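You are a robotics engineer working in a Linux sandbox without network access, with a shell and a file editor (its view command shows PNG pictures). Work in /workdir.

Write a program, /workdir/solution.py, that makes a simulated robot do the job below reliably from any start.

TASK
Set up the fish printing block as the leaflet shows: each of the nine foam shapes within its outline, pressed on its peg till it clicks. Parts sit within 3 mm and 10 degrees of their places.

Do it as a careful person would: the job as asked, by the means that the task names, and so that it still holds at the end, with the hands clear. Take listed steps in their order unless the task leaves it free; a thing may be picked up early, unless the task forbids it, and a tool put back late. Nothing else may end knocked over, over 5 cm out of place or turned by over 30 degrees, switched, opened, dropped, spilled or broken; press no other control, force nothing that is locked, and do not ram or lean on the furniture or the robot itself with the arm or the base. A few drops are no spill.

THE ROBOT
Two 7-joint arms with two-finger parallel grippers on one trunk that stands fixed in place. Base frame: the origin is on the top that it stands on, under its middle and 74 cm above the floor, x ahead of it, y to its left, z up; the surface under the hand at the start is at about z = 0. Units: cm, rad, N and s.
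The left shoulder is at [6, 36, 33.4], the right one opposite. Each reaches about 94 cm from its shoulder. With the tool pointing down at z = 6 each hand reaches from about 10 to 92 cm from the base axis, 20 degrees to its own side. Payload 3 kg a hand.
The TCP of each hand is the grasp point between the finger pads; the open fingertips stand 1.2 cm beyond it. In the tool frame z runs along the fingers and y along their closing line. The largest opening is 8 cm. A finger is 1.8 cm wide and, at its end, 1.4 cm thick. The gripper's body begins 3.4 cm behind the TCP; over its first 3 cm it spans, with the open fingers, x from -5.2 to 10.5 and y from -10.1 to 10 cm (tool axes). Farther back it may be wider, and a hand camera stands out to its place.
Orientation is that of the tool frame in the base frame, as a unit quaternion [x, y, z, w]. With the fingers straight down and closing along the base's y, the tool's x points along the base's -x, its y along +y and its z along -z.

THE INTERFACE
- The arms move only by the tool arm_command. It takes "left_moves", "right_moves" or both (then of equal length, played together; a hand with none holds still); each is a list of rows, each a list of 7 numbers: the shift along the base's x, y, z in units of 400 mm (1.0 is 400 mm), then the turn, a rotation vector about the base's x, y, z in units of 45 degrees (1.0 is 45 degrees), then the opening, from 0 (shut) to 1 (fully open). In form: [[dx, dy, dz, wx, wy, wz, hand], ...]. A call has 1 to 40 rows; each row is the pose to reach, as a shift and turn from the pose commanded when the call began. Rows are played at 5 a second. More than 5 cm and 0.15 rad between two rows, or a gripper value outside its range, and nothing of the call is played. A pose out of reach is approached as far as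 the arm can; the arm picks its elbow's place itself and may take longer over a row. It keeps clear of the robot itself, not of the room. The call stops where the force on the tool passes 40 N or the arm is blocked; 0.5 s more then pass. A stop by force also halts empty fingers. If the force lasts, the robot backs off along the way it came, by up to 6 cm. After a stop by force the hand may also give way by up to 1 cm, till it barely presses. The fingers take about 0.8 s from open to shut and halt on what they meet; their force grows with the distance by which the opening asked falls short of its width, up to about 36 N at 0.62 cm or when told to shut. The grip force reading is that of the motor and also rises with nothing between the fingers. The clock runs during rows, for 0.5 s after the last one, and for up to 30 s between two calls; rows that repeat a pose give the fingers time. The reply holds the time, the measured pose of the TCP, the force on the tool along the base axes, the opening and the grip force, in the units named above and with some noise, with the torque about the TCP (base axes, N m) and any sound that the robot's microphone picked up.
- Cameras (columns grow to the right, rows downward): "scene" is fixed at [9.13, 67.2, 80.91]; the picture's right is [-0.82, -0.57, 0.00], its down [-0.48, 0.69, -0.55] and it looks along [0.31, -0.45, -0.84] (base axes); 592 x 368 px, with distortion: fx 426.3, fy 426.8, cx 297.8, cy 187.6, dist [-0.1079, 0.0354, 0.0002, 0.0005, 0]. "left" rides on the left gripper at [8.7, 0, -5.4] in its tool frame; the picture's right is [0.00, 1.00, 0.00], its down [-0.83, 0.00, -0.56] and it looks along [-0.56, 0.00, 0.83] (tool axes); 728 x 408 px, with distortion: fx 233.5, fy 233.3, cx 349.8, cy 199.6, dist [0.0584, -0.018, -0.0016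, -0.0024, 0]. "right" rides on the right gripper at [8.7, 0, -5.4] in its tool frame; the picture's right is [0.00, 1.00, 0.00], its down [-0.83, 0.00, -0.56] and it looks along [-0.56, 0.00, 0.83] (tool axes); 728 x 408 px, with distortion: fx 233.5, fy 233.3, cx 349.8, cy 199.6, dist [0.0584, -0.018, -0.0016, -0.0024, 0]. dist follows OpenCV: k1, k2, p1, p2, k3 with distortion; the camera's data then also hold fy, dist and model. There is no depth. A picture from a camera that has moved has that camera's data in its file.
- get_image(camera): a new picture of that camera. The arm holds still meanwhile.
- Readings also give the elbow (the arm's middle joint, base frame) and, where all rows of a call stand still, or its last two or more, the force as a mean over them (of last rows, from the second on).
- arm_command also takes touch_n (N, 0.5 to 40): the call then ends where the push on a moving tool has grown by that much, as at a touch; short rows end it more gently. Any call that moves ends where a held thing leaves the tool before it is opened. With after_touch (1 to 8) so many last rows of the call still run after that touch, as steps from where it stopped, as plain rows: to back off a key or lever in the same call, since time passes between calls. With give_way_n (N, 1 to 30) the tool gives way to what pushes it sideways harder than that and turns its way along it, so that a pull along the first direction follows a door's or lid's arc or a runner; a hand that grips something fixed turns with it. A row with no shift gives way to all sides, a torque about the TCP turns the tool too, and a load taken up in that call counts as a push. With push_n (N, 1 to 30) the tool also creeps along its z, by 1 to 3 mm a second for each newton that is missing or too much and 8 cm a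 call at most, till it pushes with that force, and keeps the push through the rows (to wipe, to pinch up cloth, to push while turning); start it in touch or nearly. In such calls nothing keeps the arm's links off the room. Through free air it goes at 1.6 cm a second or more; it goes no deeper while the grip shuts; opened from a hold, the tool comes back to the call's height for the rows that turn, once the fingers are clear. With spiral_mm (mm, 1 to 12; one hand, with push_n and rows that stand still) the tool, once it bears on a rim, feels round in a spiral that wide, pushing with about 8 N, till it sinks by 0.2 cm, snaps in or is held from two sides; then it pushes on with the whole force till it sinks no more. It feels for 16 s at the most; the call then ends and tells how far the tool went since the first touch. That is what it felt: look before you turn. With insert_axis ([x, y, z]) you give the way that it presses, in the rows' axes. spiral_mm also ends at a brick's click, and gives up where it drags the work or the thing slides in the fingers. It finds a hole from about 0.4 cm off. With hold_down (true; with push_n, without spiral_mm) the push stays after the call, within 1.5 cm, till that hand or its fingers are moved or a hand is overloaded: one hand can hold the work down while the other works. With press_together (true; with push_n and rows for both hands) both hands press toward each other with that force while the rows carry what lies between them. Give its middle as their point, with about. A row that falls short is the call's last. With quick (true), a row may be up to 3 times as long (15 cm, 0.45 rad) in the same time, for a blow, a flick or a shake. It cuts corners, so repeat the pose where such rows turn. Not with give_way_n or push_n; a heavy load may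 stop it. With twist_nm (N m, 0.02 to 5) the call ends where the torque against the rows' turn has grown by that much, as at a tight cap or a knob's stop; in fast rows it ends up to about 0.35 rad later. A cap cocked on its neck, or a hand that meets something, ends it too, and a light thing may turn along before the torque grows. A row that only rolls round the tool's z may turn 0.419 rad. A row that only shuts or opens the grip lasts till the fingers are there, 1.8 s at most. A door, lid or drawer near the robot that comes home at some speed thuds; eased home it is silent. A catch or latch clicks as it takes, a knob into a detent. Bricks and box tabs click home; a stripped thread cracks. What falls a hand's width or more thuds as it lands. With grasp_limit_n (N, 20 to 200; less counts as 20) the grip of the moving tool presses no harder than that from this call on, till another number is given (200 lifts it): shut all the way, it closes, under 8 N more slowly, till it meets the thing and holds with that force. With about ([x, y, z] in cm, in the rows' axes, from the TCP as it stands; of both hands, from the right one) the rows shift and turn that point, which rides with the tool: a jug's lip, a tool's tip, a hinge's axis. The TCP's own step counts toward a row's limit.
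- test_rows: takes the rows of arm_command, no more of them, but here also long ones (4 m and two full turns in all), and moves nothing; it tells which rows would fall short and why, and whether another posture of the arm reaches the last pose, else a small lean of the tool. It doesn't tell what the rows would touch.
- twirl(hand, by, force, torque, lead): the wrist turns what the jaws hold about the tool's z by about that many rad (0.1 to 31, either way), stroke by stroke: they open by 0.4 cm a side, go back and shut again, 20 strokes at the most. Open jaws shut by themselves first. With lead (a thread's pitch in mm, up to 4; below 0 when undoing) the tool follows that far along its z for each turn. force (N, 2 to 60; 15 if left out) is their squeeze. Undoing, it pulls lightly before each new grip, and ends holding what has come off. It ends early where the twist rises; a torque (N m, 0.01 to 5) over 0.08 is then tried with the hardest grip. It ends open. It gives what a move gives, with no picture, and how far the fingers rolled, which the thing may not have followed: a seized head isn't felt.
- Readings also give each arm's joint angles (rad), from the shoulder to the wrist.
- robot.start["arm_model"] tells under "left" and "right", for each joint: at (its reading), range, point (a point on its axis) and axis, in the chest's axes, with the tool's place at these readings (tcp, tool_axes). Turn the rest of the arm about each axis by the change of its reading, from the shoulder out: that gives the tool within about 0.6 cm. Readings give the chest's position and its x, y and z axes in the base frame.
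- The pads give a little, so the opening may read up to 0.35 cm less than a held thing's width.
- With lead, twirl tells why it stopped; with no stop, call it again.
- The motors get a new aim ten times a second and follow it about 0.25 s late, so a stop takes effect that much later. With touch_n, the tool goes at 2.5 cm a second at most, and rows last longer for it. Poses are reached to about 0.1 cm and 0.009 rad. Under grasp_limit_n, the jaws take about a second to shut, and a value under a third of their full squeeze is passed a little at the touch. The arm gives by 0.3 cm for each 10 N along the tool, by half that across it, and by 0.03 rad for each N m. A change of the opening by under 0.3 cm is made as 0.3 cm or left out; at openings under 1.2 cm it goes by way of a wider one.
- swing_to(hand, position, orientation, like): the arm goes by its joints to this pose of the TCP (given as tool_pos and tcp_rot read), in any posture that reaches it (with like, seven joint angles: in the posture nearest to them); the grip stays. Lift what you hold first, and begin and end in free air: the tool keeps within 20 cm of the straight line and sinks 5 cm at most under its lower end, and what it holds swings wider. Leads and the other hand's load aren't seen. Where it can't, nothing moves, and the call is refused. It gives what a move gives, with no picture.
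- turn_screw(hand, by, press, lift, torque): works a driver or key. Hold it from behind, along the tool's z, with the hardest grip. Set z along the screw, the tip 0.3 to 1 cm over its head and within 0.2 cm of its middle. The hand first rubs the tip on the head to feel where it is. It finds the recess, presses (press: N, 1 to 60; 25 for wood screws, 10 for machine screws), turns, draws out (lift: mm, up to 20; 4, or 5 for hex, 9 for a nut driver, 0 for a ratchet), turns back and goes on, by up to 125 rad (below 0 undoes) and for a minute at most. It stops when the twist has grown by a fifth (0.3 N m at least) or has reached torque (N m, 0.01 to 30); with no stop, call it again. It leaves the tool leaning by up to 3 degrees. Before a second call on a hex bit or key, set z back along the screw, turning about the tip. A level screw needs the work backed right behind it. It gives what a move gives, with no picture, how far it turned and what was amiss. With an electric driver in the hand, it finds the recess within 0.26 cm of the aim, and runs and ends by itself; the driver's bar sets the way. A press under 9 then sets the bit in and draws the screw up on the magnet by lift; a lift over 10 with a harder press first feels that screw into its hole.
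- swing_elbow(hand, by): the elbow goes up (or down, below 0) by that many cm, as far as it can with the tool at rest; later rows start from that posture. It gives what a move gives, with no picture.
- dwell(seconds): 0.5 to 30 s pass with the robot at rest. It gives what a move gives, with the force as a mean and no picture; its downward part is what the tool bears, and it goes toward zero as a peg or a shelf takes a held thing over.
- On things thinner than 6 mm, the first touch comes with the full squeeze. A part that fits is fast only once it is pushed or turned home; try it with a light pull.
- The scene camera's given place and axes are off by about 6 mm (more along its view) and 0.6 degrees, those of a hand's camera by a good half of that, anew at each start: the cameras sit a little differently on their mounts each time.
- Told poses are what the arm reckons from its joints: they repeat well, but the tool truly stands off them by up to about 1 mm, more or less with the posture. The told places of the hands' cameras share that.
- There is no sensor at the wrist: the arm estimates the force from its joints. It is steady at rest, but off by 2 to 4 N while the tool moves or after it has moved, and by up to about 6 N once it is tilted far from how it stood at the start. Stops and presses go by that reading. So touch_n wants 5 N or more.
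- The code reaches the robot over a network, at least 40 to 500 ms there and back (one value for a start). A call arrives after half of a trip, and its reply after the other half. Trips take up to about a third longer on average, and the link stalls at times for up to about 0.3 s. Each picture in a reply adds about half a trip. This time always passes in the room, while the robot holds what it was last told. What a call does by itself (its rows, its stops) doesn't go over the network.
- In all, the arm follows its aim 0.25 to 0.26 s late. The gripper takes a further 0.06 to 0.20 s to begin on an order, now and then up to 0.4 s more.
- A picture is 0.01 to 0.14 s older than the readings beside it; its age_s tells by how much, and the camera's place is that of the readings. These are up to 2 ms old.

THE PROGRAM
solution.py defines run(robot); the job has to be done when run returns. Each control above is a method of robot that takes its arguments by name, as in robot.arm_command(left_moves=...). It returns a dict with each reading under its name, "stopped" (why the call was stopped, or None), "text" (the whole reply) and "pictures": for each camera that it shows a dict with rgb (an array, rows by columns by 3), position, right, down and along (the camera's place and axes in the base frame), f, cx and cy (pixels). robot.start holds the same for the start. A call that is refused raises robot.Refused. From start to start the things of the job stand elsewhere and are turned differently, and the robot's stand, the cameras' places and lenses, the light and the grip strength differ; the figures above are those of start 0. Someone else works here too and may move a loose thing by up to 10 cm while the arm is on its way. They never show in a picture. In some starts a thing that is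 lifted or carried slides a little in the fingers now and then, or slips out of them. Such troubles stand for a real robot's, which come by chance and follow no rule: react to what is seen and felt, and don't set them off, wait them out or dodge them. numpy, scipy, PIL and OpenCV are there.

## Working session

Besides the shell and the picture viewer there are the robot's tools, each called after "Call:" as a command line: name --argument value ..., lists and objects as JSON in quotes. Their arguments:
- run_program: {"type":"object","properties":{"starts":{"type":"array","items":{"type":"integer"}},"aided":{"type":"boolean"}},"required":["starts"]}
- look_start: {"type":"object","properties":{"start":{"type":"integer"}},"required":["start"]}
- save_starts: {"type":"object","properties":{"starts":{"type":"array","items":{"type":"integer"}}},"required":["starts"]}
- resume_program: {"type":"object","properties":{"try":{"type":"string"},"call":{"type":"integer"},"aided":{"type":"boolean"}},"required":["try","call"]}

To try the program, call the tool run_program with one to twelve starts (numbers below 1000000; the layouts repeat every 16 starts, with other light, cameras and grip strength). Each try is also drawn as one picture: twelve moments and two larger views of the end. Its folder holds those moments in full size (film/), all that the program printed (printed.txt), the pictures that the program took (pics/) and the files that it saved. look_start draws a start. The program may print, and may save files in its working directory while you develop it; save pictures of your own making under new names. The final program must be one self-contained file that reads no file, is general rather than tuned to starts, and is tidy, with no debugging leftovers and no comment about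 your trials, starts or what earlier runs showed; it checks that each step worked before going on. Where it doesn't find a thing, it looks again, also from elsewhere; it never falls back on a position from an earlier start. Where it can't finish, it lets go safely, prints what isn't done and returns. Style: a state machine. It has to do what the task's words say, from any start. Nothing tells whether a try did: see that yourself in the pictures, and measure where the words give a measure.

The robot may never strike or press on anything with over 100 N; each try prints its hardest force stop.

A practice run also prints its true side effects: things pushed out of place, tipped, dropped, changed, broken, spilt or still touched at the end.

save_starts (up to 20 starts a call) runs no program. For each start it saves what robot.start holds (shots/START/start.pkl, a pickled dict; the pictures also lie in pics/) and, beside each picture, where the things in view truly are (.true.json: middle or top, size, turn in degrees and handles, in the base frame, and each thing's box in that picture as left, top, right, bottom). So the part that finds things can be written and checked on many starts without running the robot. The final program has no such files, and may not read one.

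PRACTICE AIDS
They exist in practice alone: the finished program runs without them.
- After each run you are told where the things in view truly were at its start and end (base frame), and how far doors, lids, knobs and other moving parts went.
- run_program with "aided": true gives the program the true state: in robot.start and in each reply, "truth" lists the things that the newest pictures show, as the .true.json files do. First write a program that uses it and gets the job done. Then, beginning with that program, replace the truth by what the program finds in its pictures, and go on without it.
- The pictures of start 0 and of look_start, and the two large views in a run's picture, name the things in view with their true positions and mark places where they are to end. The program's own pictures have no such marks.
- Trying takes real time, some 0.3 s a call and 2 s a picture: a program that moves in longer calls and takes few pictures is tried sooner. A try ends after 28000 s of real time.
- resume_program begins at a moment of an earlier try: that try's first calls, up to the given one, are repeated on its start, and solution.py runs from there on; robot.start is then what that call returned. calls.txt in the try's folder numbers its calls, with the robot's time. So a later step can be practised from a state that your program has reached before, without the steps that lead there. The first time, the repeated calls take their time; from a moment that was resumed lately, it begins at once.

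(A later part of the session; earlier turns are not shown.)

```bash
cd /workdir && sed -n 1380,1730p solution.py
```

```text
                if cost < EASY:
                    return best
        return best

    def aside_plan(self, part, place=None):
        """The cost of the best plan that moves a part to a better spot, and that plan."""
        for cost, arm, grip, opening, pick in self.takings(part, 4):
            onward, put = self.put_aside(arm, part, grip, pick.joints, place)
            if put:
                return cost + onward + 1.5, Plan(arm, part, grip, opening, pick, put, aside=True)
        return np.inf, None

    def plan_for(self, parts, place):
        """The next plan that serves to bring one of these parts to the place, or None."""
        plans = [self.direct_plan(part, place) if part.upright else self.toppling_plan(part) for part in parts]
        if min(cost for cost, _ in plans) > EASY:
            plans += [self.aside_plan(part, place) for part in parts]
        _, plan = min(plans, key=lambda item: item[0])
        for neighbour in self.loose:
            if plan is None and neighbour not in parts and min(map(neighbour.distance, parts)) < 8:
                plan = self.aside_plan(neighbour)[1]
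        return plan

    # How the block can be brought within reach

    def reaches(self, places):
        """Whether the arms can get at each of these pegs without being cramped."""
        return all(any(cost < CRAMPED for arm, grip in product(self.arms, firm_grips(place.shape))
                       for cost, _ in self.puts(arm, place, grip)) for place in places)

    def helpful_shifts(self, places):
        """Shifts of the block over bare table that bring these pegs within reach, the shortest first."""
        rim, trial = footprint(self.block, BOARD), copy(self)
        for shift in np.vstack([circle(0, 0, length, 12) for length in (3.0, 4.5, 6.5, 9.0)]):
            trial.block = flat_pose(*shift) @ self.block
            bare = all(polygon_gap(rim + share * shift, polygon) >= min(polygon_gap(rim, polygon), 1.0)
                       for (polygon, _), share in product(self.loose_prisms(), (0.3, 0.6, 1.0)))
            border = at_height(edge_samples(rim + shift, 1.0, 0.0)[0], self.level)
            if bare and self.leaflet_distance(border).min() > 1.0 and self.robot_distance(border).min() > 0:
                if trial.reaches(places):
                    yield shift

    def pulling_plan(self, places):
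        """An arm, its stance on a free peg, and the shift that brings these pegs within reach; or None."""
        for shift in self.helpful_shifts(places):
            best = (np.inf, None)
            for arm, place, quarter in product(self.arms, places, range(4)):
                peg = carry(self.block, (*place.peg, FINGER_REACH + 0.2))
                tool = tool_pose(peg, yaw_of(self.block) + quarter * np.pi / 2)
                roomy = finger_room(tool, PEG_WIDTH + 0.6, PEG_OPENING, self.obstacles()) > 0.2
                first, last = (self.stance(arm, pose, PUT_HOVER) if roomy else None
                               for pose in (tool, flat_pose(*shift) @ tool))
                if first and last and arm.chain.follow(first.joints, last.tool) is not None:
                    ahead, beside, _ = carry(flat_pose(yaw=-np.arctan2(*shift[::-1])), peg - self.block[:3, 3])
                    cost = first.cost + last.cost + abs(beside) - 0.2 * ahead
                    if cost < best[0]:
                        best = (cost, (arm, first, shift))
            if best[1]:
                return best[1]
        return None


# ---------------------------------------------------------------------------------------------
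# The job
# ---------------------------------------------------------------------------------------------

# How far a fit may shift (x, y, z) and turn (about x, y, z) a pose.
LYING = (1.0, 1.0, 0, 0, 0, 0.2)
FREE = (0.3, 0.3, 0.3, 0.1, 0.1, 0.1)
BLOCK_DRIFT = (0.5, 0.5, 0.05, 0.001, 0.001, 0.02)
BLOCK_UNKNOWN = (1.0, 1.0, 1.0, 0.01, 0.01, 0.05)

# Views of a thing: distance, yaw and tilt in degrees. Views of the table: spot (y is outward), distance, tilt.
CALIBRATION_VIEWS = [(21, 0, 34), (17, -60, 10), (17, 60, 10), (16, 0, 0)]
EXAMINING_VIEWS = [(22, 0, 34), (21, -80, 0), (21, 80, 0), (21, 180, 0), (21, 0, 0), (24, -130, 10), (24, 130, 10)]
INSPECTION_VIEWS = [(24, 0, 34), (24, 60, 34), (24, -60, 34)]
SURVEY_VIEWS = [((48, 14), 50, 0), ((28, 18), 48, 34)]
FURTHER_VIEWS = [((45, 35), 45, 15), ((25, 0), 42, 34), ((52, 0), 45, 10), ((30, 45), 42, 34), ((62, 38), 40, 20)]

CARRY_HEIGHT = BOARD_HEIGHT + THICKNESS + 1.3
SWING_HEIGHT = 11.5
NUDGES = [(0, 0), (0, 0), *circle(0, 0, 0.11, 6)[[0, 3, 1, 4, 2, 5]]]
PRESS_FORCE = 30.0
MOST_EFFORT = 40


class Job:
    """A state machine: each state is a method that returns the next state."""

    def __init__(self, robot):
        self.link = Link(robot)
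        self.arms = [Arm(self.link, side) for side in ("left", "right")]
        self.table = Table(self.arms)
        self.views = {arm: [] for arm in self.arms}
        self.to_do = list(PLACES)
        self.pressed = []
        self.effort = 0
        self.inspections = 0
        self.plan = None
        self.pull = None
        self.held = None
        self.goal = None
        self.nudges = []

    def run(self):
        state = self.clear_hands
        while state:
            try:
                state = state()
            except Exception as setback:
                self.note(f"Setback in {state.__name__}: {setback}")
                self.effort += 1
                state = self.recover if self.effort < MOST_EFFORT + 10 and state != self.finish else None
        missing = [place.shape.name for place in PLACES if place not in self.table.covered]
        self.note("Not done: " + ", ".join(missing) if missing else "All nine shapes are pressed home.")

    def note(self, text):
        print(f"{self.link.readings['t']:6.1f} s  {text}")

    @property
    def place(self):
        return self.to_do[0]

    @property
    def held_part(self):
        return Part(self.plan.part.shape, self.arm.pose @ self.held, sure=False)

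    # Moving about

    @staticmethod
    def checked(reply):
        if reply["stopped"]:
            raise Setback(reply["stopped"])
        return reply

    def reach(self, tool, **options):
        """Moves in a straight line, and makes sure that the tool arrives."""
        reply = self.checked(self.arm.move(tool, **options))
        if not self.arm.is_at(tool):
            if "out of reach" in reply["text"]:
                self.arm.unreached.append(tool)
            raise Setback("the arm fell short")

    def swing(self, end):
        """Swings to a posture in short legs. Gives whether the robot took the last one."""
        legs = int(np.max(np.abs(end - self.arm.joints) / (1.2, 1.0, 1.2, 1.0, 1.2, 1.2, 2.5))) + 1
        for joints in np.linspace(self.arm.joints, end, legs + 1)[1:]:
            try:
                taken = self.checked(self.arm.swing(joints))
            except Refusal:
                taken = None
        return taken is not None

    def travel(self, goal):
        for roundabout in (False, True, True):
            route = self.table.route(self.arm, goal, roundabout)
            if route and all(self.swing(end) for end in route):
                return
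        raise Setback("no free way")

    def travel_over(self, stance, move):
        """Goes above a stance, and keeps in mind if it cannot."""
        try:
            move(stance.above)
        except Setback:
            if self.held is None or self.arm.opening > 1.0:
                self.arm.unreached.append(stance.tool)
            raise

    def level_way(self, goal, height):
        """Poses for a level carry at that height to under a posture's pose, or None if the way is not free."""
        arm = self.arm
        way = np.linspace(arm.joints, goal, 121)
        poses = arm.chain.forward(way)[0]
        poses[:, :2, 3] += np.linspace(arm.pose[:2, 3] - poses[0, :2, 3], np.zeros(2), len(way))
        poses[:, 2, 3] = height
        postures = [arm.chain.follow(joints, pose) for joints, pose in zip(way[::6], poses[::6])]
        if any(joints is None for joints in postures) or np.ptp(poses[:, 2, :3], axis=0).max() > 0.25:
            return None
        clearances = self.table.clearance(arm, np.array(postures))
        if clearances.min() < min(2.0, clearances[0] - 0.3, clearances[-1] - 0.3):
            return None
        steps = [max(np.linalg.norm(b[:3, 3] - a[:3, 3]) / 3.0, np.linalg.norm(turn_of(inverse(a) @ b)) / 0.1)
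                 for a, b in zip(poses, poses[1:])]
        return poses[np.r_[np.searchsorted(np.cumsum(steps), np.arange(1, sum(steps))) + 1, len(way) - 1]]

    def lift(self):
        """Raises the held part just clear of all that is on the table."""
        part = self.held_part
        tops = [top + 1.0 for _, top in self.table.loose_prisms()]
        self.checked(self.arm.rise(max([self.table.level + CARRY_HEIGHT] + tops) - part.shape.lowest(part.pose)))

    def glide(self, goal):
        """Carries a part low and level to under a posture's pose where the way allows it; else swings there."""
        arm = self.arm
        rows = self.level_way(goal, arm.pose[2, 3])
        if rows is not None:
            for stretch in np.array_split(rows, len(rows) // 22 + 1):
                self.checked(arm.play([arm.twist_to(pose) for pose in stretch]))
                if not arm.is_at(stretch[-1], 1.0, 0.05):
                    break
            at_ease = arm.chain.awkwardness(arm.joints) < arm.chain.awkwardness(goal) + 1.5
            if arm.is_at(rows[-1]) and at_ease and self.table.clearance(arm, arm.joints) > 1.0:
                return
        self.checked(arm.rise(SWING_HEIGHT - arm.pose[2, 3]))
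        self.travel(goal)

    def park(self):
        if np.abs(self.arm.joints - self.arm.rest).max() > 0.3:
            self.travel(self.arm.rest)

    def use(self, arm):
        if arm is not self.arm:
            self.park()
            self.arm = arm
        if self.table.block is not None:
            self.table.block[2, 3] = arm.level + BOARD_HEIGHT

    def arms_for(self, point):
        """The arms that may go to look at a point, the better one first."""
        if self.held is not None:
            return [self.arm]
        return sorted(self.arms, key=lambda arm: abs(np.linalg.norm(point[:2] - arm.chain.shoulder[:2]) - 48)
                      - 15 * (arm is self.arm))

    # Looking

    def look_at(self, point, distance, yaw=0, tilt=34):
        """A picture of a point from about the given side, or None if the arm cannot look there."""
        away = unit(np.r_[point[:2] - self.arm.chain.shoulder[:2], 0])
        for shift, turn in ((0, 0), (0, 25), (0, -25), (4, 0), (-4, 0), (4, 30), (4, -30), (8, 0), (-8, 0), (14, 0)):
            tool = viewing_pose(point + shift * away, distance, np.radians(yaw + turn), np.radians(tilt))
            stance = self.table.stance(self.arm, tool)
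            if stance and stance.cost < 2.5 and self.table.route(self.arm, stance.joints):
                self.travel_over(stance, self.travel)
                return self.arm.look()
        return None

    def overview(self, spot, distance, tilt):
        return self.look_at(np.array([spot[0], spot[1] * self.arm.outward, 0.0]), distance, tilt=tilt)

    def track_block(self, view):
        """Measures the block's pose anew. Gives whether it shows near where it was."""
        marks = BlockMarks(self.table.covered)
        pose = marks.track(view, self.table.block, BLOCK_DRIFT)
        if pose is None:
            pose = marks.track(view, marks.search(view, self.table.block, 1.5)[1], BLOCK_DRIFT)
        if pose is not None:
            self.table.block = flat_pose(*pose[:3, 3], yaw_of(pose))
        return pose is not None

    def lock_on_block(self, view, rough):
        """The block's pose from a rough one that may be a half turn off, or None."""
        marks = BlockMarks(self.table.covered)
        for height in (0, -0.7, 0.7, -1.4, 1.4, -2.1, 2.1)[:1 if self.arm.calibrated else None]:
            _, pose = max((marks.search(view, rough @ flat_pose(z=height, yaw=turn), 2.0) for turn in (0, np.pi)),
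                          key=lambda result: result[0])
            pose = marks.track(view, pose, BLOCK_DRIFT if self.arm.calibrated else BLOCK_UNKNOWN)
            if pose is not None:
                return pose
        return None

    def measure_held(self, view):
        """Measures how the part sits in the hand. Gives whether it shows there."""
        part = self.held_part
        share, pose = best_fit([view], part.shape, [raised(part.pose, -slide) for slide in (0, 0.3, 0.6)], FREE)
        if share > 0.3:
            self.held = inverse(self.arm.pose) @ pose
        return share > 0.3

    def sits_well(self):
        return poses_agree(self.plan.part.shape.turned_like(self.held, inverse(self.plan.grip.tool)),
                           inverse(self.plan.grip.tool), 0.9, 0.2)

    def is_on_peg(self, part):
        off = part.shape.turned_like(inverse(self.table.block @ self.place.pose) @ part.pose, np.eye(4))
        centred = np.linalg.norm(off[:2, 3]) < 0.35 and np.linalg.norm(turn_of(off)) < 0.2
        return centred and off[2, 3] < PEG_HEIGHT - 0.15

    def part_at_place(self):
        seated = Part(self.place.shape, self.table.block @ self.place.pose)
        return min((part for part in self.table.loose if part.shape is seated.shape), key=seated.distance)

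    # States: getting ready

    def clear_hands(self):
        for arm in self.arms:
            arm.move(raised(flat_pose(-3) @ arm.pose, max(LEAFLET_HEIGHT + 11 - arm.pose[2, 3], 0)))
        return self.survey

    def survey(self):
        for viewpoints in [SURVEY_VIEWS] + [[viewpoint] for viewpoint in FURTHER_VIEWS]:
            for arm in self.arms[::-1]:
                self.use(arm)
                self.views[arm] += filter(None, (self.overview(*viewpoint) for viewpoint in viewpoints))
            views = [view for arm in self.arms[::-1] for view in self.views[arm]]
            self.table.leaflet = find_leaflet([view for view in views if view.pose[0, 2] > 0.3])
            block = next((pose for pose in map(find_block, views[::-1]) if pose is not None), None)
            if self.table.leaflet is not None and block is not None:
                self.table.block = block
                for arm in self.arms:
                    arm.table_tint = np.mean([view.table_tint for view in self.views[arm]], axis=0)
                return self.calibrate
        self.note("The block or the leaflet was not found.")
        return self.finish

    def calibrate(self):
        """Fits a hand camera's mount to pictures of the block from several sides."""
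        arm = next((arm for arm in [self.arm] + self.arms if not arm.calibrated), None)
        if arm is None:
            return self.choose
        self.use(arm)
        views, poses = [], []
        for count, viewpoint in enumerate(CALIBRATION_VIEWS, 1):
            view = self.look_at(self.table.block[:3, 3], *viewpoint)
            pose = self.lock_on_block(view, self.table.block) if view else None
            if pose is not None:
                views.append(view)
                poses.append(pose)
            if len(views) < count - 1:
                raise Setback("the block does not show where it was")
        mount, block, misfit = calibrate(views, poses, BlockMarks(), arm.mount)
        if misfit > 0.7:
            raise Setback("the pictures of the block do not agree")
        arm.mount, arm.level, arm.calibrated, self.table.block = mount, block[2, 3] - BOARD_HEIGHT, True, block
        for view in self.views[arm] + views:
            view.pose = view.tool @ mount
            self.table.observe(view)
        return self.calibrate

    def locate(self):
        """Finds the block anew, from far and then from near."""
        last = self.table.block[:3, 3]
        for arm in self.arms_for(last):
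            self.use(arm)
            for shift, distance in (((0, 0), 38), ((0, 12), 46), ((0, -12), 46), ((8, 0), 50)):
                far = self.look_at(last + (*shift, 0), distance)
                rough = find_block(far) if far else None
                near = self.look_at(rough[:3, 3], *CALIBRATION_VIEWS[0]) if rough is not None else None
                pose = self.lock_on_block(near, raised(rough, arm.level)) if near else None
                if pose is None:
                    continue
                self.table.block = flat_pose(*pose[:2, 3], arm.level + BOARD_HEIGHT, yaw_of(pose))
                if self.held is not None:
                    return self.lay_aside
                for view in (far, near) if arm.calibrated else ():
                    self.table.observe(view)
                return self.calibrate
        raise Setback("the block is nowhere to be seen")
```

```bash
cd /workdir && sed -n 1730,2060p solution.py
```

```text
    def pull_block(self):
        """Slides the block a little by a free peg, so that the hands can get at all of them."""
        arm, stance, shift = self.pull
        self.use(arm)
        self.travel_over(stance, self.travel)
        in_block = inverse(self.table.block) @ stance.tool
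        if not self.track_block(arm.look()):
            raise Setback("the block is no longer where it was")
        tool = self.table.block @ in_block
        arm.asked_opening = PEG_OPENING
        self.reach(raised(tool, 2.5), step=1.0)
        self.reach(tool, step=0.5, touch_n=10)
        arm.set_opening(0.0)
        stopped = abs(arm.opening - PEG_WIDTH) > 0.3 or arm.move(flat_pose(*shift) @ tool, step=0.3)["stopped"]
        arm.set_opening(PEG_OPENING)
        if stopped:
            raise Setback("the block has not come along")
        self.table.block = flat_pose(*shift) @ self.table.block
        self.checked(arm.rise(SWING_HEIGHT - arm.pose[2, 3]))
        arm.set_opening(FULL_OPENING)
        return self.locate

    # States: fetching a part

    def choose(self):
        if not self.to_do:
            return self.inspect
        self.effort += 1
        if self.effort > MOST_EFFORT:
            return self.finish
        parts = [part for part in self.table.loose if part.shape is self.place.shape]
        if not parts:
            return self.search
        if not all(part.sure for part in parts):
            return self.examine
        if any(map(self.is_on_peg, parts)):
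            return self.return_to_peg
        self.pull = None if self.table.reaches(self.to_do) else self.table.pulling_plan(self.to_do)
        if self.pull:
            return self.pull_block
        astray = [part for part in parts if not part.upright or part.pose[2, 3] > self.table.level + 0.4]
        self.plan = self.table.plan_for(astray or parts, self.place)
        if self.plan is None:
            for part in parts:
                part.sure = False
            raise Setback(f"no way to take the {self.place.shape.name}")
        return self.approach

    def search(self):
        for viewpoints in (SURVEY_VIEWS[::-1], FURTHER_VIEWS):
            for arm in sorted(self.arms, key=lambda arm: arm is not self.arm):
                self.use(arm)
                for view in filter(None, (self.overview(*viewpoint) for viewpoint in viewpoints)):
                    self.table.observe(view)
                    if any(part.shape is self.place.shape for part in self.table.loose):
                        return self.choose
        self.effort += MOST_EFFORT // 3
        raise Setback(f"the {self.place.shape.name} is nowhere to be seen")

    def examine(self):
        """Looks at a part from several sides to learn how it lies."""
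        shape = self.place.shape
        part = next(part for part in self.table.loose if part.shape is shape and not part.sure)
        views, patches = [], []
        for arm, viewpoint in product(self.arms_for(part.middle), EXAMINING_VIEWS):
            if len(views) < 4 - (arm is not self.arm):
                self.use(arm)
                view = self.look_at(part.middle, *viewpoint)
                patch = self.table.patch_near(view, shape, part.middle) if view else None
                if patch:
                    views.append(view)
                    patches.append(patch)
        self.table.loose.remove(part)
        if len(views) < 2:
            raise Setback(f"the {shape.name} is no longer where it was")
        share, pose = fit_tumbled(views, shape, patches)
        if share < 0.3:
            raise Setback(f"it does not show how the {shape.name} lies")
        resting = shape.settled(pose, self.table.level)
        self.table.loose.append(Part(shape, resting if poses_agree(pose, resting, 0.3, 0.07) else pose))
        return self.choose

    def approach(self):
        """Goes above the part and measures once more where it lies."""
        plan, table, shape = self.plan, self.table, self.plan.part.shape
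        self.use(plan.arm)
        self.travel_over(plan.pick, self.travel)
        if self.arm.opening < FULL_OPENING - 0.3:
            self.arm.set_opening(FULL_OPENING)
        view = self.arm.look()
        table.loose.remove(plan.part)
        table.observe(view)
        part = min((part for part in table.loose if part.shape is shape), key=plan.part.distance, default=None)
        if part is None or part.distance(plan.part) > 3.0:
            self.note(f"The {shape.name} is no longer where it was.")
            return self.choose
        if plan.part.upright and abs(plan.part.pose[2, 3] - table.level) < 0.4:
            starts = [flat_pose(*pose[:2, 3], table.level, yaw_of(pose)) for pose in (part.pose, plan.part.pose)]
            share, pose = best_fit([view], shape, starts, LYING)
            part.sure = share > 0.55
        else:
            share, pose = fit_edges([view], shape, plan.part.pose, FREE)
            part.sure = share > 0.3 and poses_agree(pose, plan.part.pose, 0.8, 0.25)
            pose = plan.part.pose
        part.sure &= socket_doubt(view, shape, pose) < 0.6
        if not part.sure:
            return self.choose
        part.pose = shape.turned_like(pose, plan.pick.tool @ inverse(plan.grip.tool))
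        if plan.put is None:
            plan.part = part
            return self.topple
        tool = part.pose @ plan.grip.tool
        plan.opening, room = table.opening_for(part, plan.grip, tool)
        joints = self.arm.chain.follow(plan.pick.joints, tool)
        reachable = joints is not None and table.clearance(self.arm, joints) >= 0
        if not poses_agree(tool, plan.pick.tool, 2.0, 0.3) or room < 0.1 or not reachable:
            return self.choose
        plan.part, plan.pick.tool = part, tool
        return self.grasp

    def descend(self):
        """Brings the fingers down beside the part."""
        plan = self.plan
        top = carry(plan.part.pose, plan.part.shape.corners)[:, 2].max()
        self.arm.asked_opening = plan.opening
        self.reach(raised(plan.pick.tool, max(top + 3.0 - plan.pick.tool[2, 3], 3.0)), step=1.5)
        plan.part.sure = False
        self.reach(plan.pick.tool, step=0.8, touch_n=10)

    def topple(self):
        """Tips the part over with shut fingers that press lightly on its top and follow its arc."""
        arm, part = self.arm, self.plan.part
        arc, fallen = tipping(part)
        self.descend()
        self.checked(arm.play([np.r_[spot - arc[0] - (0, 0, 0.36), 0, 0, 0] for spot in arc]))
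        part.pose = fallen
        self.checked(arm.rise(PICK_HOVER))
        arm.set_opening(FULL_OPENING)
        self.table.observe(arm.look())
        return self.choose

    def grasp(self):
        arm, plan = self.arm, self.plan
        self.descend()
        arm.set_opening(0.0)
        if not (plan.grip.width - 0.5 if plan.grip.firm else 1.2) < arm.opening < plan.grip.width + 0.5:
            raise Setback(f"the fingers shut to {arm.opening:.1f} cm, not {plan.grip.width:.1f}")
        self.held = inverse(arm.pose) @ plan.part.pose
        self.table.loose.remove(plan.part)
        self.nudges = list(NUDGES)
        return self.carry

    def carry(self):
        self.lift()
        self.travel_over(self.plan.put, self.glide)
        return self.set_down if self.plan.aside else self.align

    def set_down(self):
        arm, tool = self.arm, self.plan.put.tool
        for _ in range(3):
            if arm.pose[2, 3] > tool[2, 3] + 0.8 and arm.opening > 1.0:
                arm.move(tool, step=0.5, touch_n=7)
        return self.let_go

    def let_go(self):
        part = self.held_part
        self.arm.set_opening(min(self.arm.opening + 1.0, FULL_OPENING))
        self.held = None
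        part.pose = part.shape.settled(part.pose, self.table.level)
        part.sure = part.upright
        self.table.loose.append(part)
        self.checked(self.arm.rise(PICK_HOVER))
        return self.choose

    # States: fitting a part

    def tool_over_peg(self, height):
        return raised(self.goal, height) @ inverse(self.held)

    def align(self):
        """Brings the socket over the peg, by pictures that show both the part and the block."""
        arm = self.arm
        for _ in range(4):
            view = arm.look()
            if not self.measure_held(view) or not self.sits_well():
                raise Setback("the part has slid too far in the fingers")
            if not self.track_block(view):
                self.note("The block is no longer where it was.")
                self.checked(arm.rise(SWING_HEIGHT - arm.pose[2, 3]))
                return self.locate
            self.goal = self.place.shape.turned_like(self.table.block @ self.place.pose, self.held_part.pose)
            tool = self.tool_over_peg(THICKNESS + 0.5)
            if arm.is_at(raised(tool, 0.5), 0.7, 0.04):
                return self.lower
            self.reach(raised(tool, 0.5))
        raise Setback("the part does not come to rest over its peg")

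    def lower(self):
        arm = self.arm
        nudge = flat_pose(*arm.pose[:2, :2] @ self.nudges.pop(0))
        self.reach(nudge @ self.tool_over_peg(THICKNESS + 0.5))
        self.reach(nudge @ self.tool_over_peg(PEG_HEIGHT + 0.4), step=0.5)
        stopped = arm.move(nudge @ self.tool_over_peg(RELEASE_HEIGHT), step=0.15)["stopped"]
        gap = self.held_part.pose[2, 3] - self.goal[2, 3]
        if stopped or gap > PEG_HEIGHT - 0.08:
            if not self.nudges:
                raise Setback("the part does not go on its peg")
            self.checked(arm.rise(THICKNESS + 1.3 - gap))
            return self.align
        arm.set_opening(arm.opening + RELEASE_OPENING)
        self.table.loose.append(self.held_part)
        self.held = None
        self.reach(raised(arm.pose, 2.0), step=1.0)
        arm.asked_opening = FULL_OPENING
        self.reach(raised(arm.pose, 4.0))
        return self.check_seat

    def return_to_peg(self):
        """Goes above a part that already sits on its peg."""
        options = [(cost, arm, put) for arm, grip in product(self.arms, firm_grips(self.place.shape))
                   for cost, put in self.table.puts(arm, self.place, grip)]
        if not options:
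            raise Setback("no way to the peg")
        _, arm, put = min(options, key=lambda option: option[0] + (option[1] is not self.arm))
        self.use(arm)
        self.travel_over(put, self.travel)
        arm.set_opening(FULL_OPENING)
        self.part_at_place().sure = False
        if not self.track_block(arm.look()):
            raise Setback("the block is no longer where it was")
        return self.press

    def check_seat(self):
        view, place = self.arm.look(), self.place
        if not self.track_block(view):
            raise Setback("the block is no longer where it was")
        if shows_at(view, place.shape, raised(self.table.block @ place.pose, 0.1)) < 0.75:
            raise Setback("the part is not on its peg")
        return self.press

    def press(self):
        """Presses on the part's top with shut fingers, step by step, till it clicks."""
        arm = self.arm
        seat = self.table.block @ self.place.pose
        top = tool_pose(carry(seat, (0, 0, THICKNESS + FINGER_REACH)), yaw_of(arm.pose @ DOWN))
        arm.asked_opening = 0.0
        self.reach(raised(top, 2.0), step=0.7)
        heard = [arm.move(top, step=0.3, touch_n=10).get("heard")]
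        if arm.pose[2, 3] - top[2, 3] > PEG_HEIGHT - 0.08:
            raise Setback("the part stands on top of its peg")
        for _ in range(14):
            stopped = self.link.readings["stopped"] and len(heard) > 1
            if any(heard) or stopped or arm.push > PRESS_FORCE or arm.pose[2, 3] < top[2, 3] - 0.5:
                break
            heard.append(arm.play([np.array([0, 0, -0.16, 0, 0, 0])]).get("heard"))
        height = arm.pose[2, 3] - top[2, 3]
        arm.move(raised(arm.pose, 1.5), step=0.5)
        arm.asked_opening = FULL_OPENING
        arm.rise(top[2, 3] + PUT_HOVER - arm.pose[2, 3])
        pressed_before = self.place in self.pressed
        self.pressed.append(self.place)
        if not -0.5 < height < 0.3 or not (any(heard) or pressed_before):
            raise Setback("the part has not clicked home")
        self.table.loose.remove(self.part_at_place())
        self.table.covered.append(self.to_do.pop(0))
        self.effort = 0
        return self.choose

    # States: setbacks and the end

    def recover(self):
        """Gets the hand out into the open, with the part if it still has it."""
        arm = self.arm
        if self.held is not None and arm.opening > 1.0:
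            return self.lay_aside
        if arm.asked_opening == 0 and arm.opening > 1.0:
            arm.set_opening(min(arm.opening + RELEASE_OPENING, FULL_OPENING))
        self.held = None
        arm.rise(max(SWING_HEIGHT + 3 - arm.pose[2, 3], 1.0))
        arm.set_opening(FULL_OPENING)
        if self.effort >= MOST_EFFORT:
            return self.finish
        if arm.calibrated:
            self.table.observe(arm.look())
        return self.survey if self.table.block is None else self.locate

    def lay_aside(self):
        """Takes the held part to the bare table; failing that, lowers it where it is."""
        arm, plan = self.arm, self.plan
        self.effort += 1
        if self.effort <= MOST_EFFORT + 2:
            grip = Grip(inverse(self.held), arm.opening, 0.0)
            _, put = self.table.put_aside(arm, plan.part, grip, arm.joints, self.place)
            if put:
                plan.put, plan.aside = put, True
                return self.carry
        arm.move(raised(arm.pose, self.table.level - plan.part.shape.lowest(self.held_part.pose)), step=0.5, touch_n=7)
        return self.let_go

    def inspect(self):
        """Looks over the block, from more sides if a finger may hide a shape. What is amiss is done again."""
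        self.inspections += 1
        amiss, views = list(self.table.covered), []
        for viewpoint in INSPECTION_VIEWS:
            view = self.look_at(self.table.block[:3, 3], *viewpoint) if amiss else None
            if view and self.track_block(view):
                views.append(view)
                amiss = [place for place in amiss if shows_at(view, place.shape, self.table.block @ place.pose) < 0.7]
        if not views:
            if self.inspections > 3:
                self.note("The last look over the block has failed.")
                return self.finish
            raise Setback("the block is no longer where it was")
        for place in amiss:
            self.note(f"The {place.shape.name} does not show in its outline.")
            self.table.covered.remove(place)
        if not amiss or self.inspections > 2:
            return self.finish
        self.to_do = amiss
        self.table.observe(views[-1])
        return self.choose

    def finish(self):
        self.park()


def run(robot):
    Job(robot).run()
```

Call:
run_program --starts '[100,101,102,103,104,105,106,107,108,109,110,111]' --aided false

```text
start 100: the program ran to its end; ended at 473 s after 306 calls; force stops 0; side effects: none; picture: runs/030_start100/film.png
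truly, at the start (base frame, cm): printing block middle [26.0, -2.1, 1.7], turned -121.0 degrees; fish head middle [27.5, -29.2, 0.9], turned 83.0 degrees; yellow stripe middle [48.3, 18.4, 0.9], turned -164.0 degrees; red stripe middle [49.1, -40.6, 0.9], turned -48.0 degrees; green stripe middle [17.2, 22.2, 0.9], turned -150.0 degrees; fish tail middle [62.2, 22.7, 0.9], turned 100.0 degrees; large fin middle [34.3, -35.0, 0.9], turned -78.0 degrees; small fin middle [30.3, 32.7, 0.9], turned 135.0 degrees; bubble middle [23.7, -36.5, 0.9], turned -97.0 degrees; bubble middle [49.0, -16.6, 0.9], turned 48.0 degrees; printing block leaflet middle [66.4, -11.4, 13.3], turned -91.0 degrees
truly, at the end (base frame, cm): printing block middle [26.0, -2.2, 1.7], turned -121.0 degrees; fish head middle [29.4, 3.5, 3.5], turned -121.0 degrees; yellow stripe middle [27.6, 0.4, 3.5], turned -122.0 degrees; red stripe middle [26.0, -2.2, 3.5], turned 58.0 degrees; green stripe middle [24.1, -5.3, 3.5], turned -121.0 degrees; fish tail middle [21.8, -9.2, 3.5], turned -121.0 degrees; large fin middle [29.8, -4.9, 3.5], turned -121.0 degrees; small fin middle [21.9, -0.1, 3.5], turned -121.0 degrees; bubble middle [35.0, 1.5, 3.5], turned -38.0 degrees; bubble middle [34.3, 5.6, 3.5], turned 46.0 degrees
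 473.1 s  All nine shapes are pressed home.

start 101: the program ran to its end; ended at 490 s after 319 calls; force stops 1, the hardest at 40 N; side effects: none; picture: runs/030_start101/film.png
truly, at the start (base frame, cm): printing block middle [25.4, 9.5, 1.7], turned 35.0 degrees; fish head middle [49.1, -19.2, 0.9], turned -47.0 degrees; yellow stripe middle [46.4, 30.5, 0.9], turned -140.0 degrees; red stripe middle [37.5, -19.5, 0.9], turned 164.0 degrees; green stripe middle [29.6, 29.8, 0.9], turned -132.0 degrees; fish tail middle [46.7, 14.1, 0.9], turned -90.0 degrees; large fin middle [41.5, -33.2, 0.9], turned 41.0 degrees; small fin middle [38.6, 29.1, 0.9], turned -7.0 degrees; bubble middle [22.0, -17.3, 0.9], turned 146.0 degrees; bubble middle [51.0, -27.5, 0.9], turned 46.0 degrees; printing block leaflet middle [66.7, -5.3, 13.3], turned -95.0 degrees
truly, at the end (base frame, cm): printing block middle [25.4, 9.5, 1.7], turned 34.0 degrees; fish head middle [19.9, 5.8, 3.5], turned 36.0 degrees; yellow stripe middle [22.9, 7.8, 3.5], turned 34.0 degrees; red stripe middle [25.4, 9.5, 3.5], turned -143.0 degrees; green stripe middle [28.4, 11.6, 3.5], turned 33.0 degrees; fish tail middle [32.2, 14.2, 3.5], turned 35.0 degrees; large fin middle [23.1, 13.6, 3.5], turned -146.0 degrees; small fin middle [28.3, 6.0, 3.5], turned 34.0 degrees; bubble middle [14.6, 5.9, 3.5], turned -179.0 degrees; bubble middle [15.7, 9.9, 3.5], turned 97.0 degrees
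 489.5 s  All nine shapes are pressed home.

start 102: the program ran to its end; ended at 470 s after 319 calls; force stops 0; side effects: none; picture: runs/030_start102/film.png
truly, at the start (base frame, cm): printing block middle [31.3, -2.5, 1.7], turned -81.0 degrees; fish head middle [35.6, -21.2, 0.9], turned -1.0 degrees; yellow stripe middle [35.4, 16.6, 0.9], turned 60.0 degrees; red stripe middle [47.9, -5.0, 0.9], turned 93.0 degrees; green stripe middle [47.0, 3.8, 0.9], turned -138.0 degrees; large fin middle [25.0, -25.1, 0.9], turned -110.0 degrees; small fin middle [30.7, 27.0, 0.9], turned 130.0 degrees; bubble middle [27.3, -34.2, 0.9], turned -5.0 degrees; printing block leaflet middle [62.8, -8.0, 13.3], turned -92.0 degrees
truly, at the end (base frame, cm): printing block middle [31.3, -2.5, 1.7], turned -81.0 degrees; fish head middle [30.2, 4.1, 3.5], turned -81.0 degrees; yellow stripe middle [30.8, 0.5, 3.5], turned -83.0 degrees; red stripe middle [31.3, -2.5, 3.5], turned 99.0 degrees; green stripe middle [31.9, -6.1, 3.5], turned -81.0 degrees; fish tail middle [32.6, -10.6, 3.5], turned -81.0 degrees; large fin middle [36.0, -2.1, 3.5], turned -81.0 degrees; small fin middle [26.8, -3.6, 3.5], turned 99.0 degrees; bubble middle [35.8, 6.1, 3.5], turned 77.0 degrees; bubble middle [32.6, 8.9, 3.5], turned 14.0 degrees
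  98.1 s  Setback in grasp: the arm fell short
 470.3 s  All nine shapes are pressed home.

start 103: the program ran to its end; ended at 436 s after 295 calls; force stops 0; side effects: none; picture: runs/030_start103/film.png
truly, at the start (base frame, cm): printing block middle [25.3, 2.1, 1.7], turned -174.0 degrees; fish head middle [48.5, -21.5, 0.9], turned -119.0 degrees; yellow stripe middle [26.4, 27.8, 0.9], turned 42.0 degrees; red stripe middle [11.1, -14.3, 0.9], turned 13.0 degrees; green stripe middle [40.6, 22.8, 0.9], turned -7.0 degrees; fish tail middle [21.1, 18.7, 0.9], turned 137.0 degrees; large fin middle [26.4, -17.6, 0.9], turned 174.0 degrees; small fin middle [36.2, 36.2, 0.9], turned 72.0 degrees; bubble middle [44.5, -8.9, 0.9], turned 172.0 degrees; bubble middle [60.3, -19.3, 0.9], turned 43.0 degrees; printing block leaflet middle [63.0, 8.2, 13.3], turned -79.0 degrees
truly, at the end (base frame, cm): printing block middle [27.9, 2.0, 1.7], turned -175.0 degrees; fish head middle [34.6, 2.7, 3.5], turned -175.0 degrees; yellow stripe middle [31.0, 2.3, 3.5], turned -174.0 degrees; red stripe middle [27.9, 2.0, 3.5], turned 5.0 degrees; green stripe middle [24.3, 1.7, 3.5], turned -175.0 degrees; fish tail middle [19.8, 1.3, 3.5], turned -175.0 degrees; large fin middle [28.0, -2.7, 3.5], turned -175.0 degrees; small fin middle [27.1, 6.6, 3.5], turned 5.0 degrees; bubble middle [39.2, 0.0, 3.5], turned 177.0 degrees; bubble middle [36.3, -3.0, 3.5], turned 68.0 degrees
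 436.1 s  All nine shapes are pressed home.

start 104: the program ran to its end; ended at 474 s after 320 calls; force stops 0; side effects: none; picture: runs/030_start104/film.png
truly, at the start (base frame, cm): printing block middle [34.5, -7.0, 1.7], turned -97.0 degrees; fish head middle [51.6, -29.5, 0.9], turned 2.0 degrees; yellow stripe middle [47.0, 30.0, 0.9], turned -7.0 degrees; red stripe middle [40.9, -40.1, 0.9], turned -24.0 degrees; green stripe middle [36.1, 23.8, 0.9], turned 32.0 degrees; fish tail middle [49.2, -1.4, 0.9], turned 106.0 degrees; large fin middle [49.1, -51.3, 0.9], turned -102.0 degrees; bubble middle [47.4, -36.7, 0.9], turned -138.0 degrees; printing block leaflet middle [66.8, -7.4, 13.3], turned -89.0 degrees
truly, at the end (base frame, cm): printing block middle [34.5, -7.0, 1.7], turned -97.0 degrees; fish head middle [35.3, -0.4, 3.5], turned -96.0 degrees; yellow stripe middle [34.9, -4.0, 3.5], turned -97.0 degrees; red stripe middle [34.5, -7.0, 3.5], turned -97.0 degrees; green stripe middle [34.1, -10.7, 3.5], turned -97.0 degrees; fish tail middle [33.6, -15.2, 3.5], turned -97.0 degrees; large fin middle [39.1, -8.0, 3.5], turned -97.0 degrees; small fin middle [29.9, -6.9, 3.5], turned -97.0 degrees; bubble middle [41.2, 0.0, 3.5], turned -75.0 degrees; bubble middle [38.9, 3.5, 3.5], turned 62.0 degrees
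  57.9 s  Setback in grasp: the fingers shut to 0.0 cm, not 3.6
 474.1 s  All nine shapes are pressed home.

start 105: the program ran to its end; ended at 419 s after 288 calls; force stops 2, the hardest at 40 N; side effects: none; picture: runs/030_start105/film.png
truly, at the start (base frame, cm): printing block middle [26.4, -13.1, 1.7], turned -13.0 degrees; fish head middle [48.8, -6.5, 0.9], turned -48.0 degrees; yellow stripe middle [40.0, 15.8, 0.9], turned -145.0 degrees; red stripe middle [25.5, -28.9, 0.9], turned 51.0 degrees; green stripe middle [32.8, 6.4, 0.9], turned -153.0 degrees; fish tail middle [17.6, 18.9, 0.9], turned -71.0 degrees; large fin middle [46.0, -35.6, 0.9], turned 145.0 degrees; small fin middle [49.9, 12.6, 0.9], turned 103.0 degrees; bubble middle [28.8, -37.6, 0.9], turned -80.0 degrees; bubble middle [28.0, -45.7, 0.9], turned 172.0 degrees; printing block leaflet middle [66.4, -15.2, 13.3], turned -93.0 degrees
truly, at the end (base frame, cm): printing block middle [26.4, -13.1, 1.7], turned -13.0 degrees; fish head middle [19.9, -11.6, 3.5], turned -13.0 degrees; yellow stripe middle [23.4, -12.4, 3.5], turned -14.0 degrees; red stripe middle [26.4, -13.1, 3.5], turned -13.0 degrees; green stripe middle [29.9, -14.0, 3.5], turned -13.0 degrees; fish tail middle [34.4, -15.0, 3.5], turned -13.0 degrees; large fin middle [27.9, -8.7, 3.5], turned 167.0 degrees; small fin middle [25.7, -17.7, 3.5], turned 167.0 degrees; bubble middle [16.4, -7.6, 3.5], turned -93.0 degrees; bubble middle [20.1, -5.7, 3.5], turned -121.0 degrees
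 418.5 s  All nine shapes are pressed home.

start 106: the program ran to its end; ended at 452 s after 319 calls; force stops 0; side effects: none; picture: runs/030_start106/film.png
truly, at the start (base frame, cm): printing block middle [34.2, -5.9, 1.7], turned -26.0 degrees; fish head middle [35.2, -31.1, 0.9], turned 166.0 degrees; yellow stripe middle [18.7, 24.9, 0.9], turned -96.0 degrees; red stripe middle [33.7, -47.3, 0.9], turned -141.0 degrees; green stripe middle [33.0, 39.2, 0.9], turned -31.0 degrees; fish tail middle [37.3, 14.5, 0.9], turned 35.0 degrees; large fin middle [22.6, -27.1, 0.9], turned 98.0 degrees; small fin middle [10.7, -6.6, 0.9], turned -44.0 degrees; bubble middle [40.9, -23.1, 0.9], turned -127.0 degrees; bubble middle [11.4, -19.5, 0.9], turned -54.0 degrees; printing block leaflet middle [62.3, -1.8, 13.3], turned -89.0 degrees
truly, at the end (base frame, cm): printing block middle [34.2, -5.9, 1.7], turned -26.0 degrees; fish head middle [28.3, -3.0, 3.5], turned -26.0 degrees; yellow stripe middle [31.5, -4.6, 3.5], turned -26.0 degrees; red stripe middle [34.2, -5.9, 3.5], turned 154.0 degrees; green stripe middle [37.5, -7.5, 3.5], turned -26.0 degrees; fish tail middle [41.6, -9.5, 3.5], turned -27.0 degrees; large fin middle [36.7, -1.9, 3.5], turned 154.0 degrees; small fin middle [32.6, -10.2, 3.5], turned -26.0 degrees; bubble middle [25.7, 1.7, 3.5], turned -114.0 degrees; bubble middle [29.8, 2.7, 3.5], turned 0.0 degrees
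 405.6 s  Setback in grasp: the arm fell short
 452.3 s  All nine shapes are pressed home.

start 107: the program ran to its end; ended at 580 s after 335 calls; force stops 0; side effects: none; picture: runs/030_start107/film.png
truly, at the start (base frame, cm): printing block middle [35.5, -14.7, 1.7], turned -89.0 degrees; fish head middle [50.6, -12.6, 0.9], turned -56.0 degrees; yellow stripe middle [26.0, 25.1, 0.9], turned 17.0 degrees; red stripe middle [37.1, -44.1, 0.9], turned 167.0 degrees; green stripe middle [35.3, 8.0, 0.9], turned 131.0 degrees; fish tail middle [50.9, 26.9, 0.9], turned -179.0 degrees; large fin middle [49.6, -52.7, 0.9], turned -44.0 degrees; small fin middle [22.6, -1.9, 0.9], turned 174.0 degrees; bubble middle [17.4, -10.3, 0.9], turned 84.0 degrees; bubble middle [34.6, -32.4, 0.9], turned 80.0 degrees; printing block leaflet middle [65.2, -6.4, 13.3], turned -88.0 degrees
truly, at the end (base frame, cm): printing block middle [39.5, -10.4, 1.7], turned -89.0 degrees; fish head middle [39.4, -3.7, 3.5], turned -89.0 degrees; yellow stripe middle [39.5, -7.3, 3.5], turned -88.0 degrees; red stripe middle [39.5, -10.4, 3.5], turned -89.0 degrees; green stripe middle [39.6, -14.0, 3.5], turned -89.0 degrees; fish tail middle [39.7, -18.6, 3.5], turned -89.0 degrees; large fin middle [44.2, -10.7, 3.5], turned 91.0 degrees; small fin middle [34.9, -10.9, 3.5], turned -88.0 degrees; bubble middle [45.2, -2.5, 3.5], turned 137.0 degrees; bubble middle [42.4, 0.7, 3.5], turned 111.0 degrees
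  52.6 s  Setback in calibrate: the block does not show where it was
 579.5 s  All nine shapes are pressed home.

start 108: the program ran to its end; ended at 492 s after 277 calls; force stops 0; side effects: none; picture: runs/030_start108/film.png
truly, at the start (base frame, cm): printing block middle [29.8, -4.5, 1.7], turned 135.0 degrees; fish head middle [41.2, -34.3, 0.9], turned 78.0 degrees; yellow stripe middle [55.5, 20.6, 0.9], turned 177.0 degrees; red stripe middle [36.5, -26.7, 0.9], turned -103.0 degrees; green stripe middle [37.8, 31.0, 0.9], turned 151.0 degrees; fish tail middle [43.5, 19.4, 0.9], turned -126.0 degrees; large fin middle [24.4, -28.7, 0.9], turned 86.0 degrees; small fin middle [33.8, 20.2, 0.9], turned 107.0 degrees; bubble middle [54.0, -14.1, 0.9], turned 17.0 degrees; bubble middle [32.3, -33.9, 0.9], turned 86.0 degrees; printing block leaflet middle [67.7, -6.1, 13.3], turned -92.0 degrees
truly, at the end (base frame, cm): printing block middle [29.8, -4.5, 1.7], turned 135.0 degrees; fish head middle [34.5, -9.3, 3.5], turned 134.0 degrees; yellow stripe middle [32.0, -6.7, 3.5], turned 133.0 degrees; red stripe middle [29.8, -4.5, 3.5], turned -45.0 degrees; green stripe middle [27.3, -2.0, 3.5], turned 135.0 degrees; fish tail middle [24.1, 1.3, 3.5], turned 135.0 degrees; large fin middle [26.2, -7.6, 3.5], turned 134.0 degrees; small fin middle [32.8, -1.0, 3.5], turned 135.0 degrees; bubble middle [31.2, -14.2, 3.5], turned 9.0 degrees; bubble middle [35.4, -14.5, 3.5], turned 101.0 degrees
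 491.3 s  All nine shapes are pressed home.

start 109: the program ran to its end; ended at 433 s after 307 calls; force stops 0; side effects: none; picture: runs/030_start109/film.png
truly, at the start (base frame, cm): printing block middle [26.6, 3.6, 1.7], turned -127.0 degrees; fish head middle [46.2, -21.3, 0.9], turned 73.0 degrees; yellow stripe middle [42.1, 27.0, 0.9], turned 4.0 degrees; red stripe middle [46.5, -11.5, 0.9], turned -39.0 degrees; green stripe middle [24.7, 23.8, 0.9], turned -90.0 degrees; fish tail middle [51.8, 42.6, 0.9], turned 159.0 degrees; large fin middle [41.5, -28.9, 0.9], turned -148.0 degrees; small fin middle [38.1, 46.4, 0.9], turned -132.0 degrees; bubble middle [54.0, -32.9, 0.9], turned 139.0 degrees; bubble middle [32.1, -19.6, 0.9], turned 81.0 degrees; printing block leaflet middle [61.4, 1.7, 13.3], turned -92.0 degrees
truly, at the end (base frame, cm): printing block middle [26.7, 3.6, 1.7], turned -127.0 degrees; fish head middle [30.7, 8.8, 3.5], turned -128.0 degrees; yellow stripe middle [28.5, 6.0, 3.5], turned -127.0 degrees; red stripe middle [26.7, 3.6, 3.5], turned -127.0 degrees; green stripe middle [24.5, 0.7, 3.5], turned -127.0 degrees; fish tail middle [21.7, -2.9, 3.5], turned -128.0 degrees; large fin middle [30.2, 0.4, 3.5], turned -127.0 degrees; small fin middle [22.8, 6.0, 3.5], turned -127.0 degrees; bubble middle [35.8, 10.4, 3.5], turned -147.0 degrees; bubble middle [36.0, 6.2, 3.5], turned 94.0 degrees
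 433.0 s  All nine shapes are pressed home.

start 110: the program ran to its end; ended at 459 s after 314 calls; force stops 0; side effects: none; picture: runs/030_start110/film.png
truly, at the start (base frame, cm): printing block middle [39.9, 9.9, 1.7], turned 179.0 degrees; fish head middle [45.2, -32.5, 0.9], turned 146.0 degrees; yellow stripe middle [41.1, 42.2, 0.9], turned -71.0 degrees; red stripe middle [40.4, -6.3, 0.9], turned -149.0 degrees; green stripe middle [45.7, 27.6, 0.9], turned 147.0 degrees; fish tail middle [35.3, 30.7, 0.9], turned 157.0 degrees; large fin middle [29.9, -5.6, 0.9], turned -147.0 degrees; small fin middle [15.9, 19.4, 0.9], turned 53.0 degrees; bubble middle [36.1, -19.4, 0.9], turned -127.0 degrees; bubble middle [23.6, -12.9, 0.9], turned -138.0 degrees; printing block leaflet middle [66.8, 10.9, 13.3], turned -92.0 degrees
truly, at the end (base frame, cm): printing block middle [39.9, 9.9, 1.7], turned 179.0 degrees; fish head middle [46.6, 9.7, 3.5], turned 179.0 degrees; yellow stripe middle [43.0, 9.8, 3.5], turned 179.0 degrees; red stripe middle [39.9, 9.9, 3.5], turned -179.0 degrees; green stripe middle [36.3, 10.0, 3.5], turned 178.0 degrees; fish tail middle [31.7, 10.1, 3.5], turned 178.0 degrees; large fin middle [39.4, 5.2, 3.5], turned 179.0 degrees; small fin middle [39.6, 14.5, 3.5], turned -1.0 degrees; bubble middle [50.8, 6.5, 3.5], turned -106.0 degrees; bubble middle [47.6, 3.9, 3.5], turned -98.0 degrees
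 458.5 s  All nine shapes are pressed home.

start 111: the program ran to its end; ended at 401 s after 295 calls; force stops 0; side effects: none; picture: runs/030_start111/film.png
truly, at the start (base frame, cm): printing block middle [22.1, -8.7, 1.7], turned 62.0 degrees; fish head middle [42.2, -5.9, 0.9], turned 145.0 degrees; yellow stripe middle [27.7, 16.3, 0.9], turned 31.0 degrees; red stripe middle [34.1, -42.4, 0.9], turned 107.0 degrees; green stripe middle [50.6, 30.5, 0.9], turned 18.0 degrees; fish tail middle [40.8, 10.1, 0.9], turned 178.0 degrees; large fin middle [26.8, -34.7, 0.9], turned -157.0 degrees; small fin middle [40.5, 26.9, 0.9], turned 31.0 degrees; bubble middle [43.1, -18.3, 0.9], turned 113.0 degrees; bubble middle [51.4, -15.3, 0.9], turned 114.0 degrees; printing block leaflet middle [66.2, -10.4, 13.3], turned -87.0 degrees
truly, at the end (base frame, cm): printing block middle [22.2, -8.8, 1.7], turned 62.0 degrees; fish head middle [19.1, -14.6, 3.5], turned 62.0 degrees; yellow stripe middle [20.7, -11.5, 3.5], turned 62.0 degrees; red stripe middle [22.2, -8.8, 3.5], turned 62.0 degrees; green stripe middle [23.8, -5.5, 3.5], turned 62.0 degrees; fish tail middle [26.0, -1.5, 3.5], turned 63.0 degrees; large fin middle [18.2, -6.2, 3.5], turned -118.0 degrees; small fin middle [26.4, -10.5, 3.5], turned 63.0 degrees; bubble middle [14.3, -17.1, 3.5], turned 95.0 degrees; bubble middle [13.4, -13.0, 3.5], turned 38.0 degrees
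 400.8 s  All nine shapes are pressed home.
```

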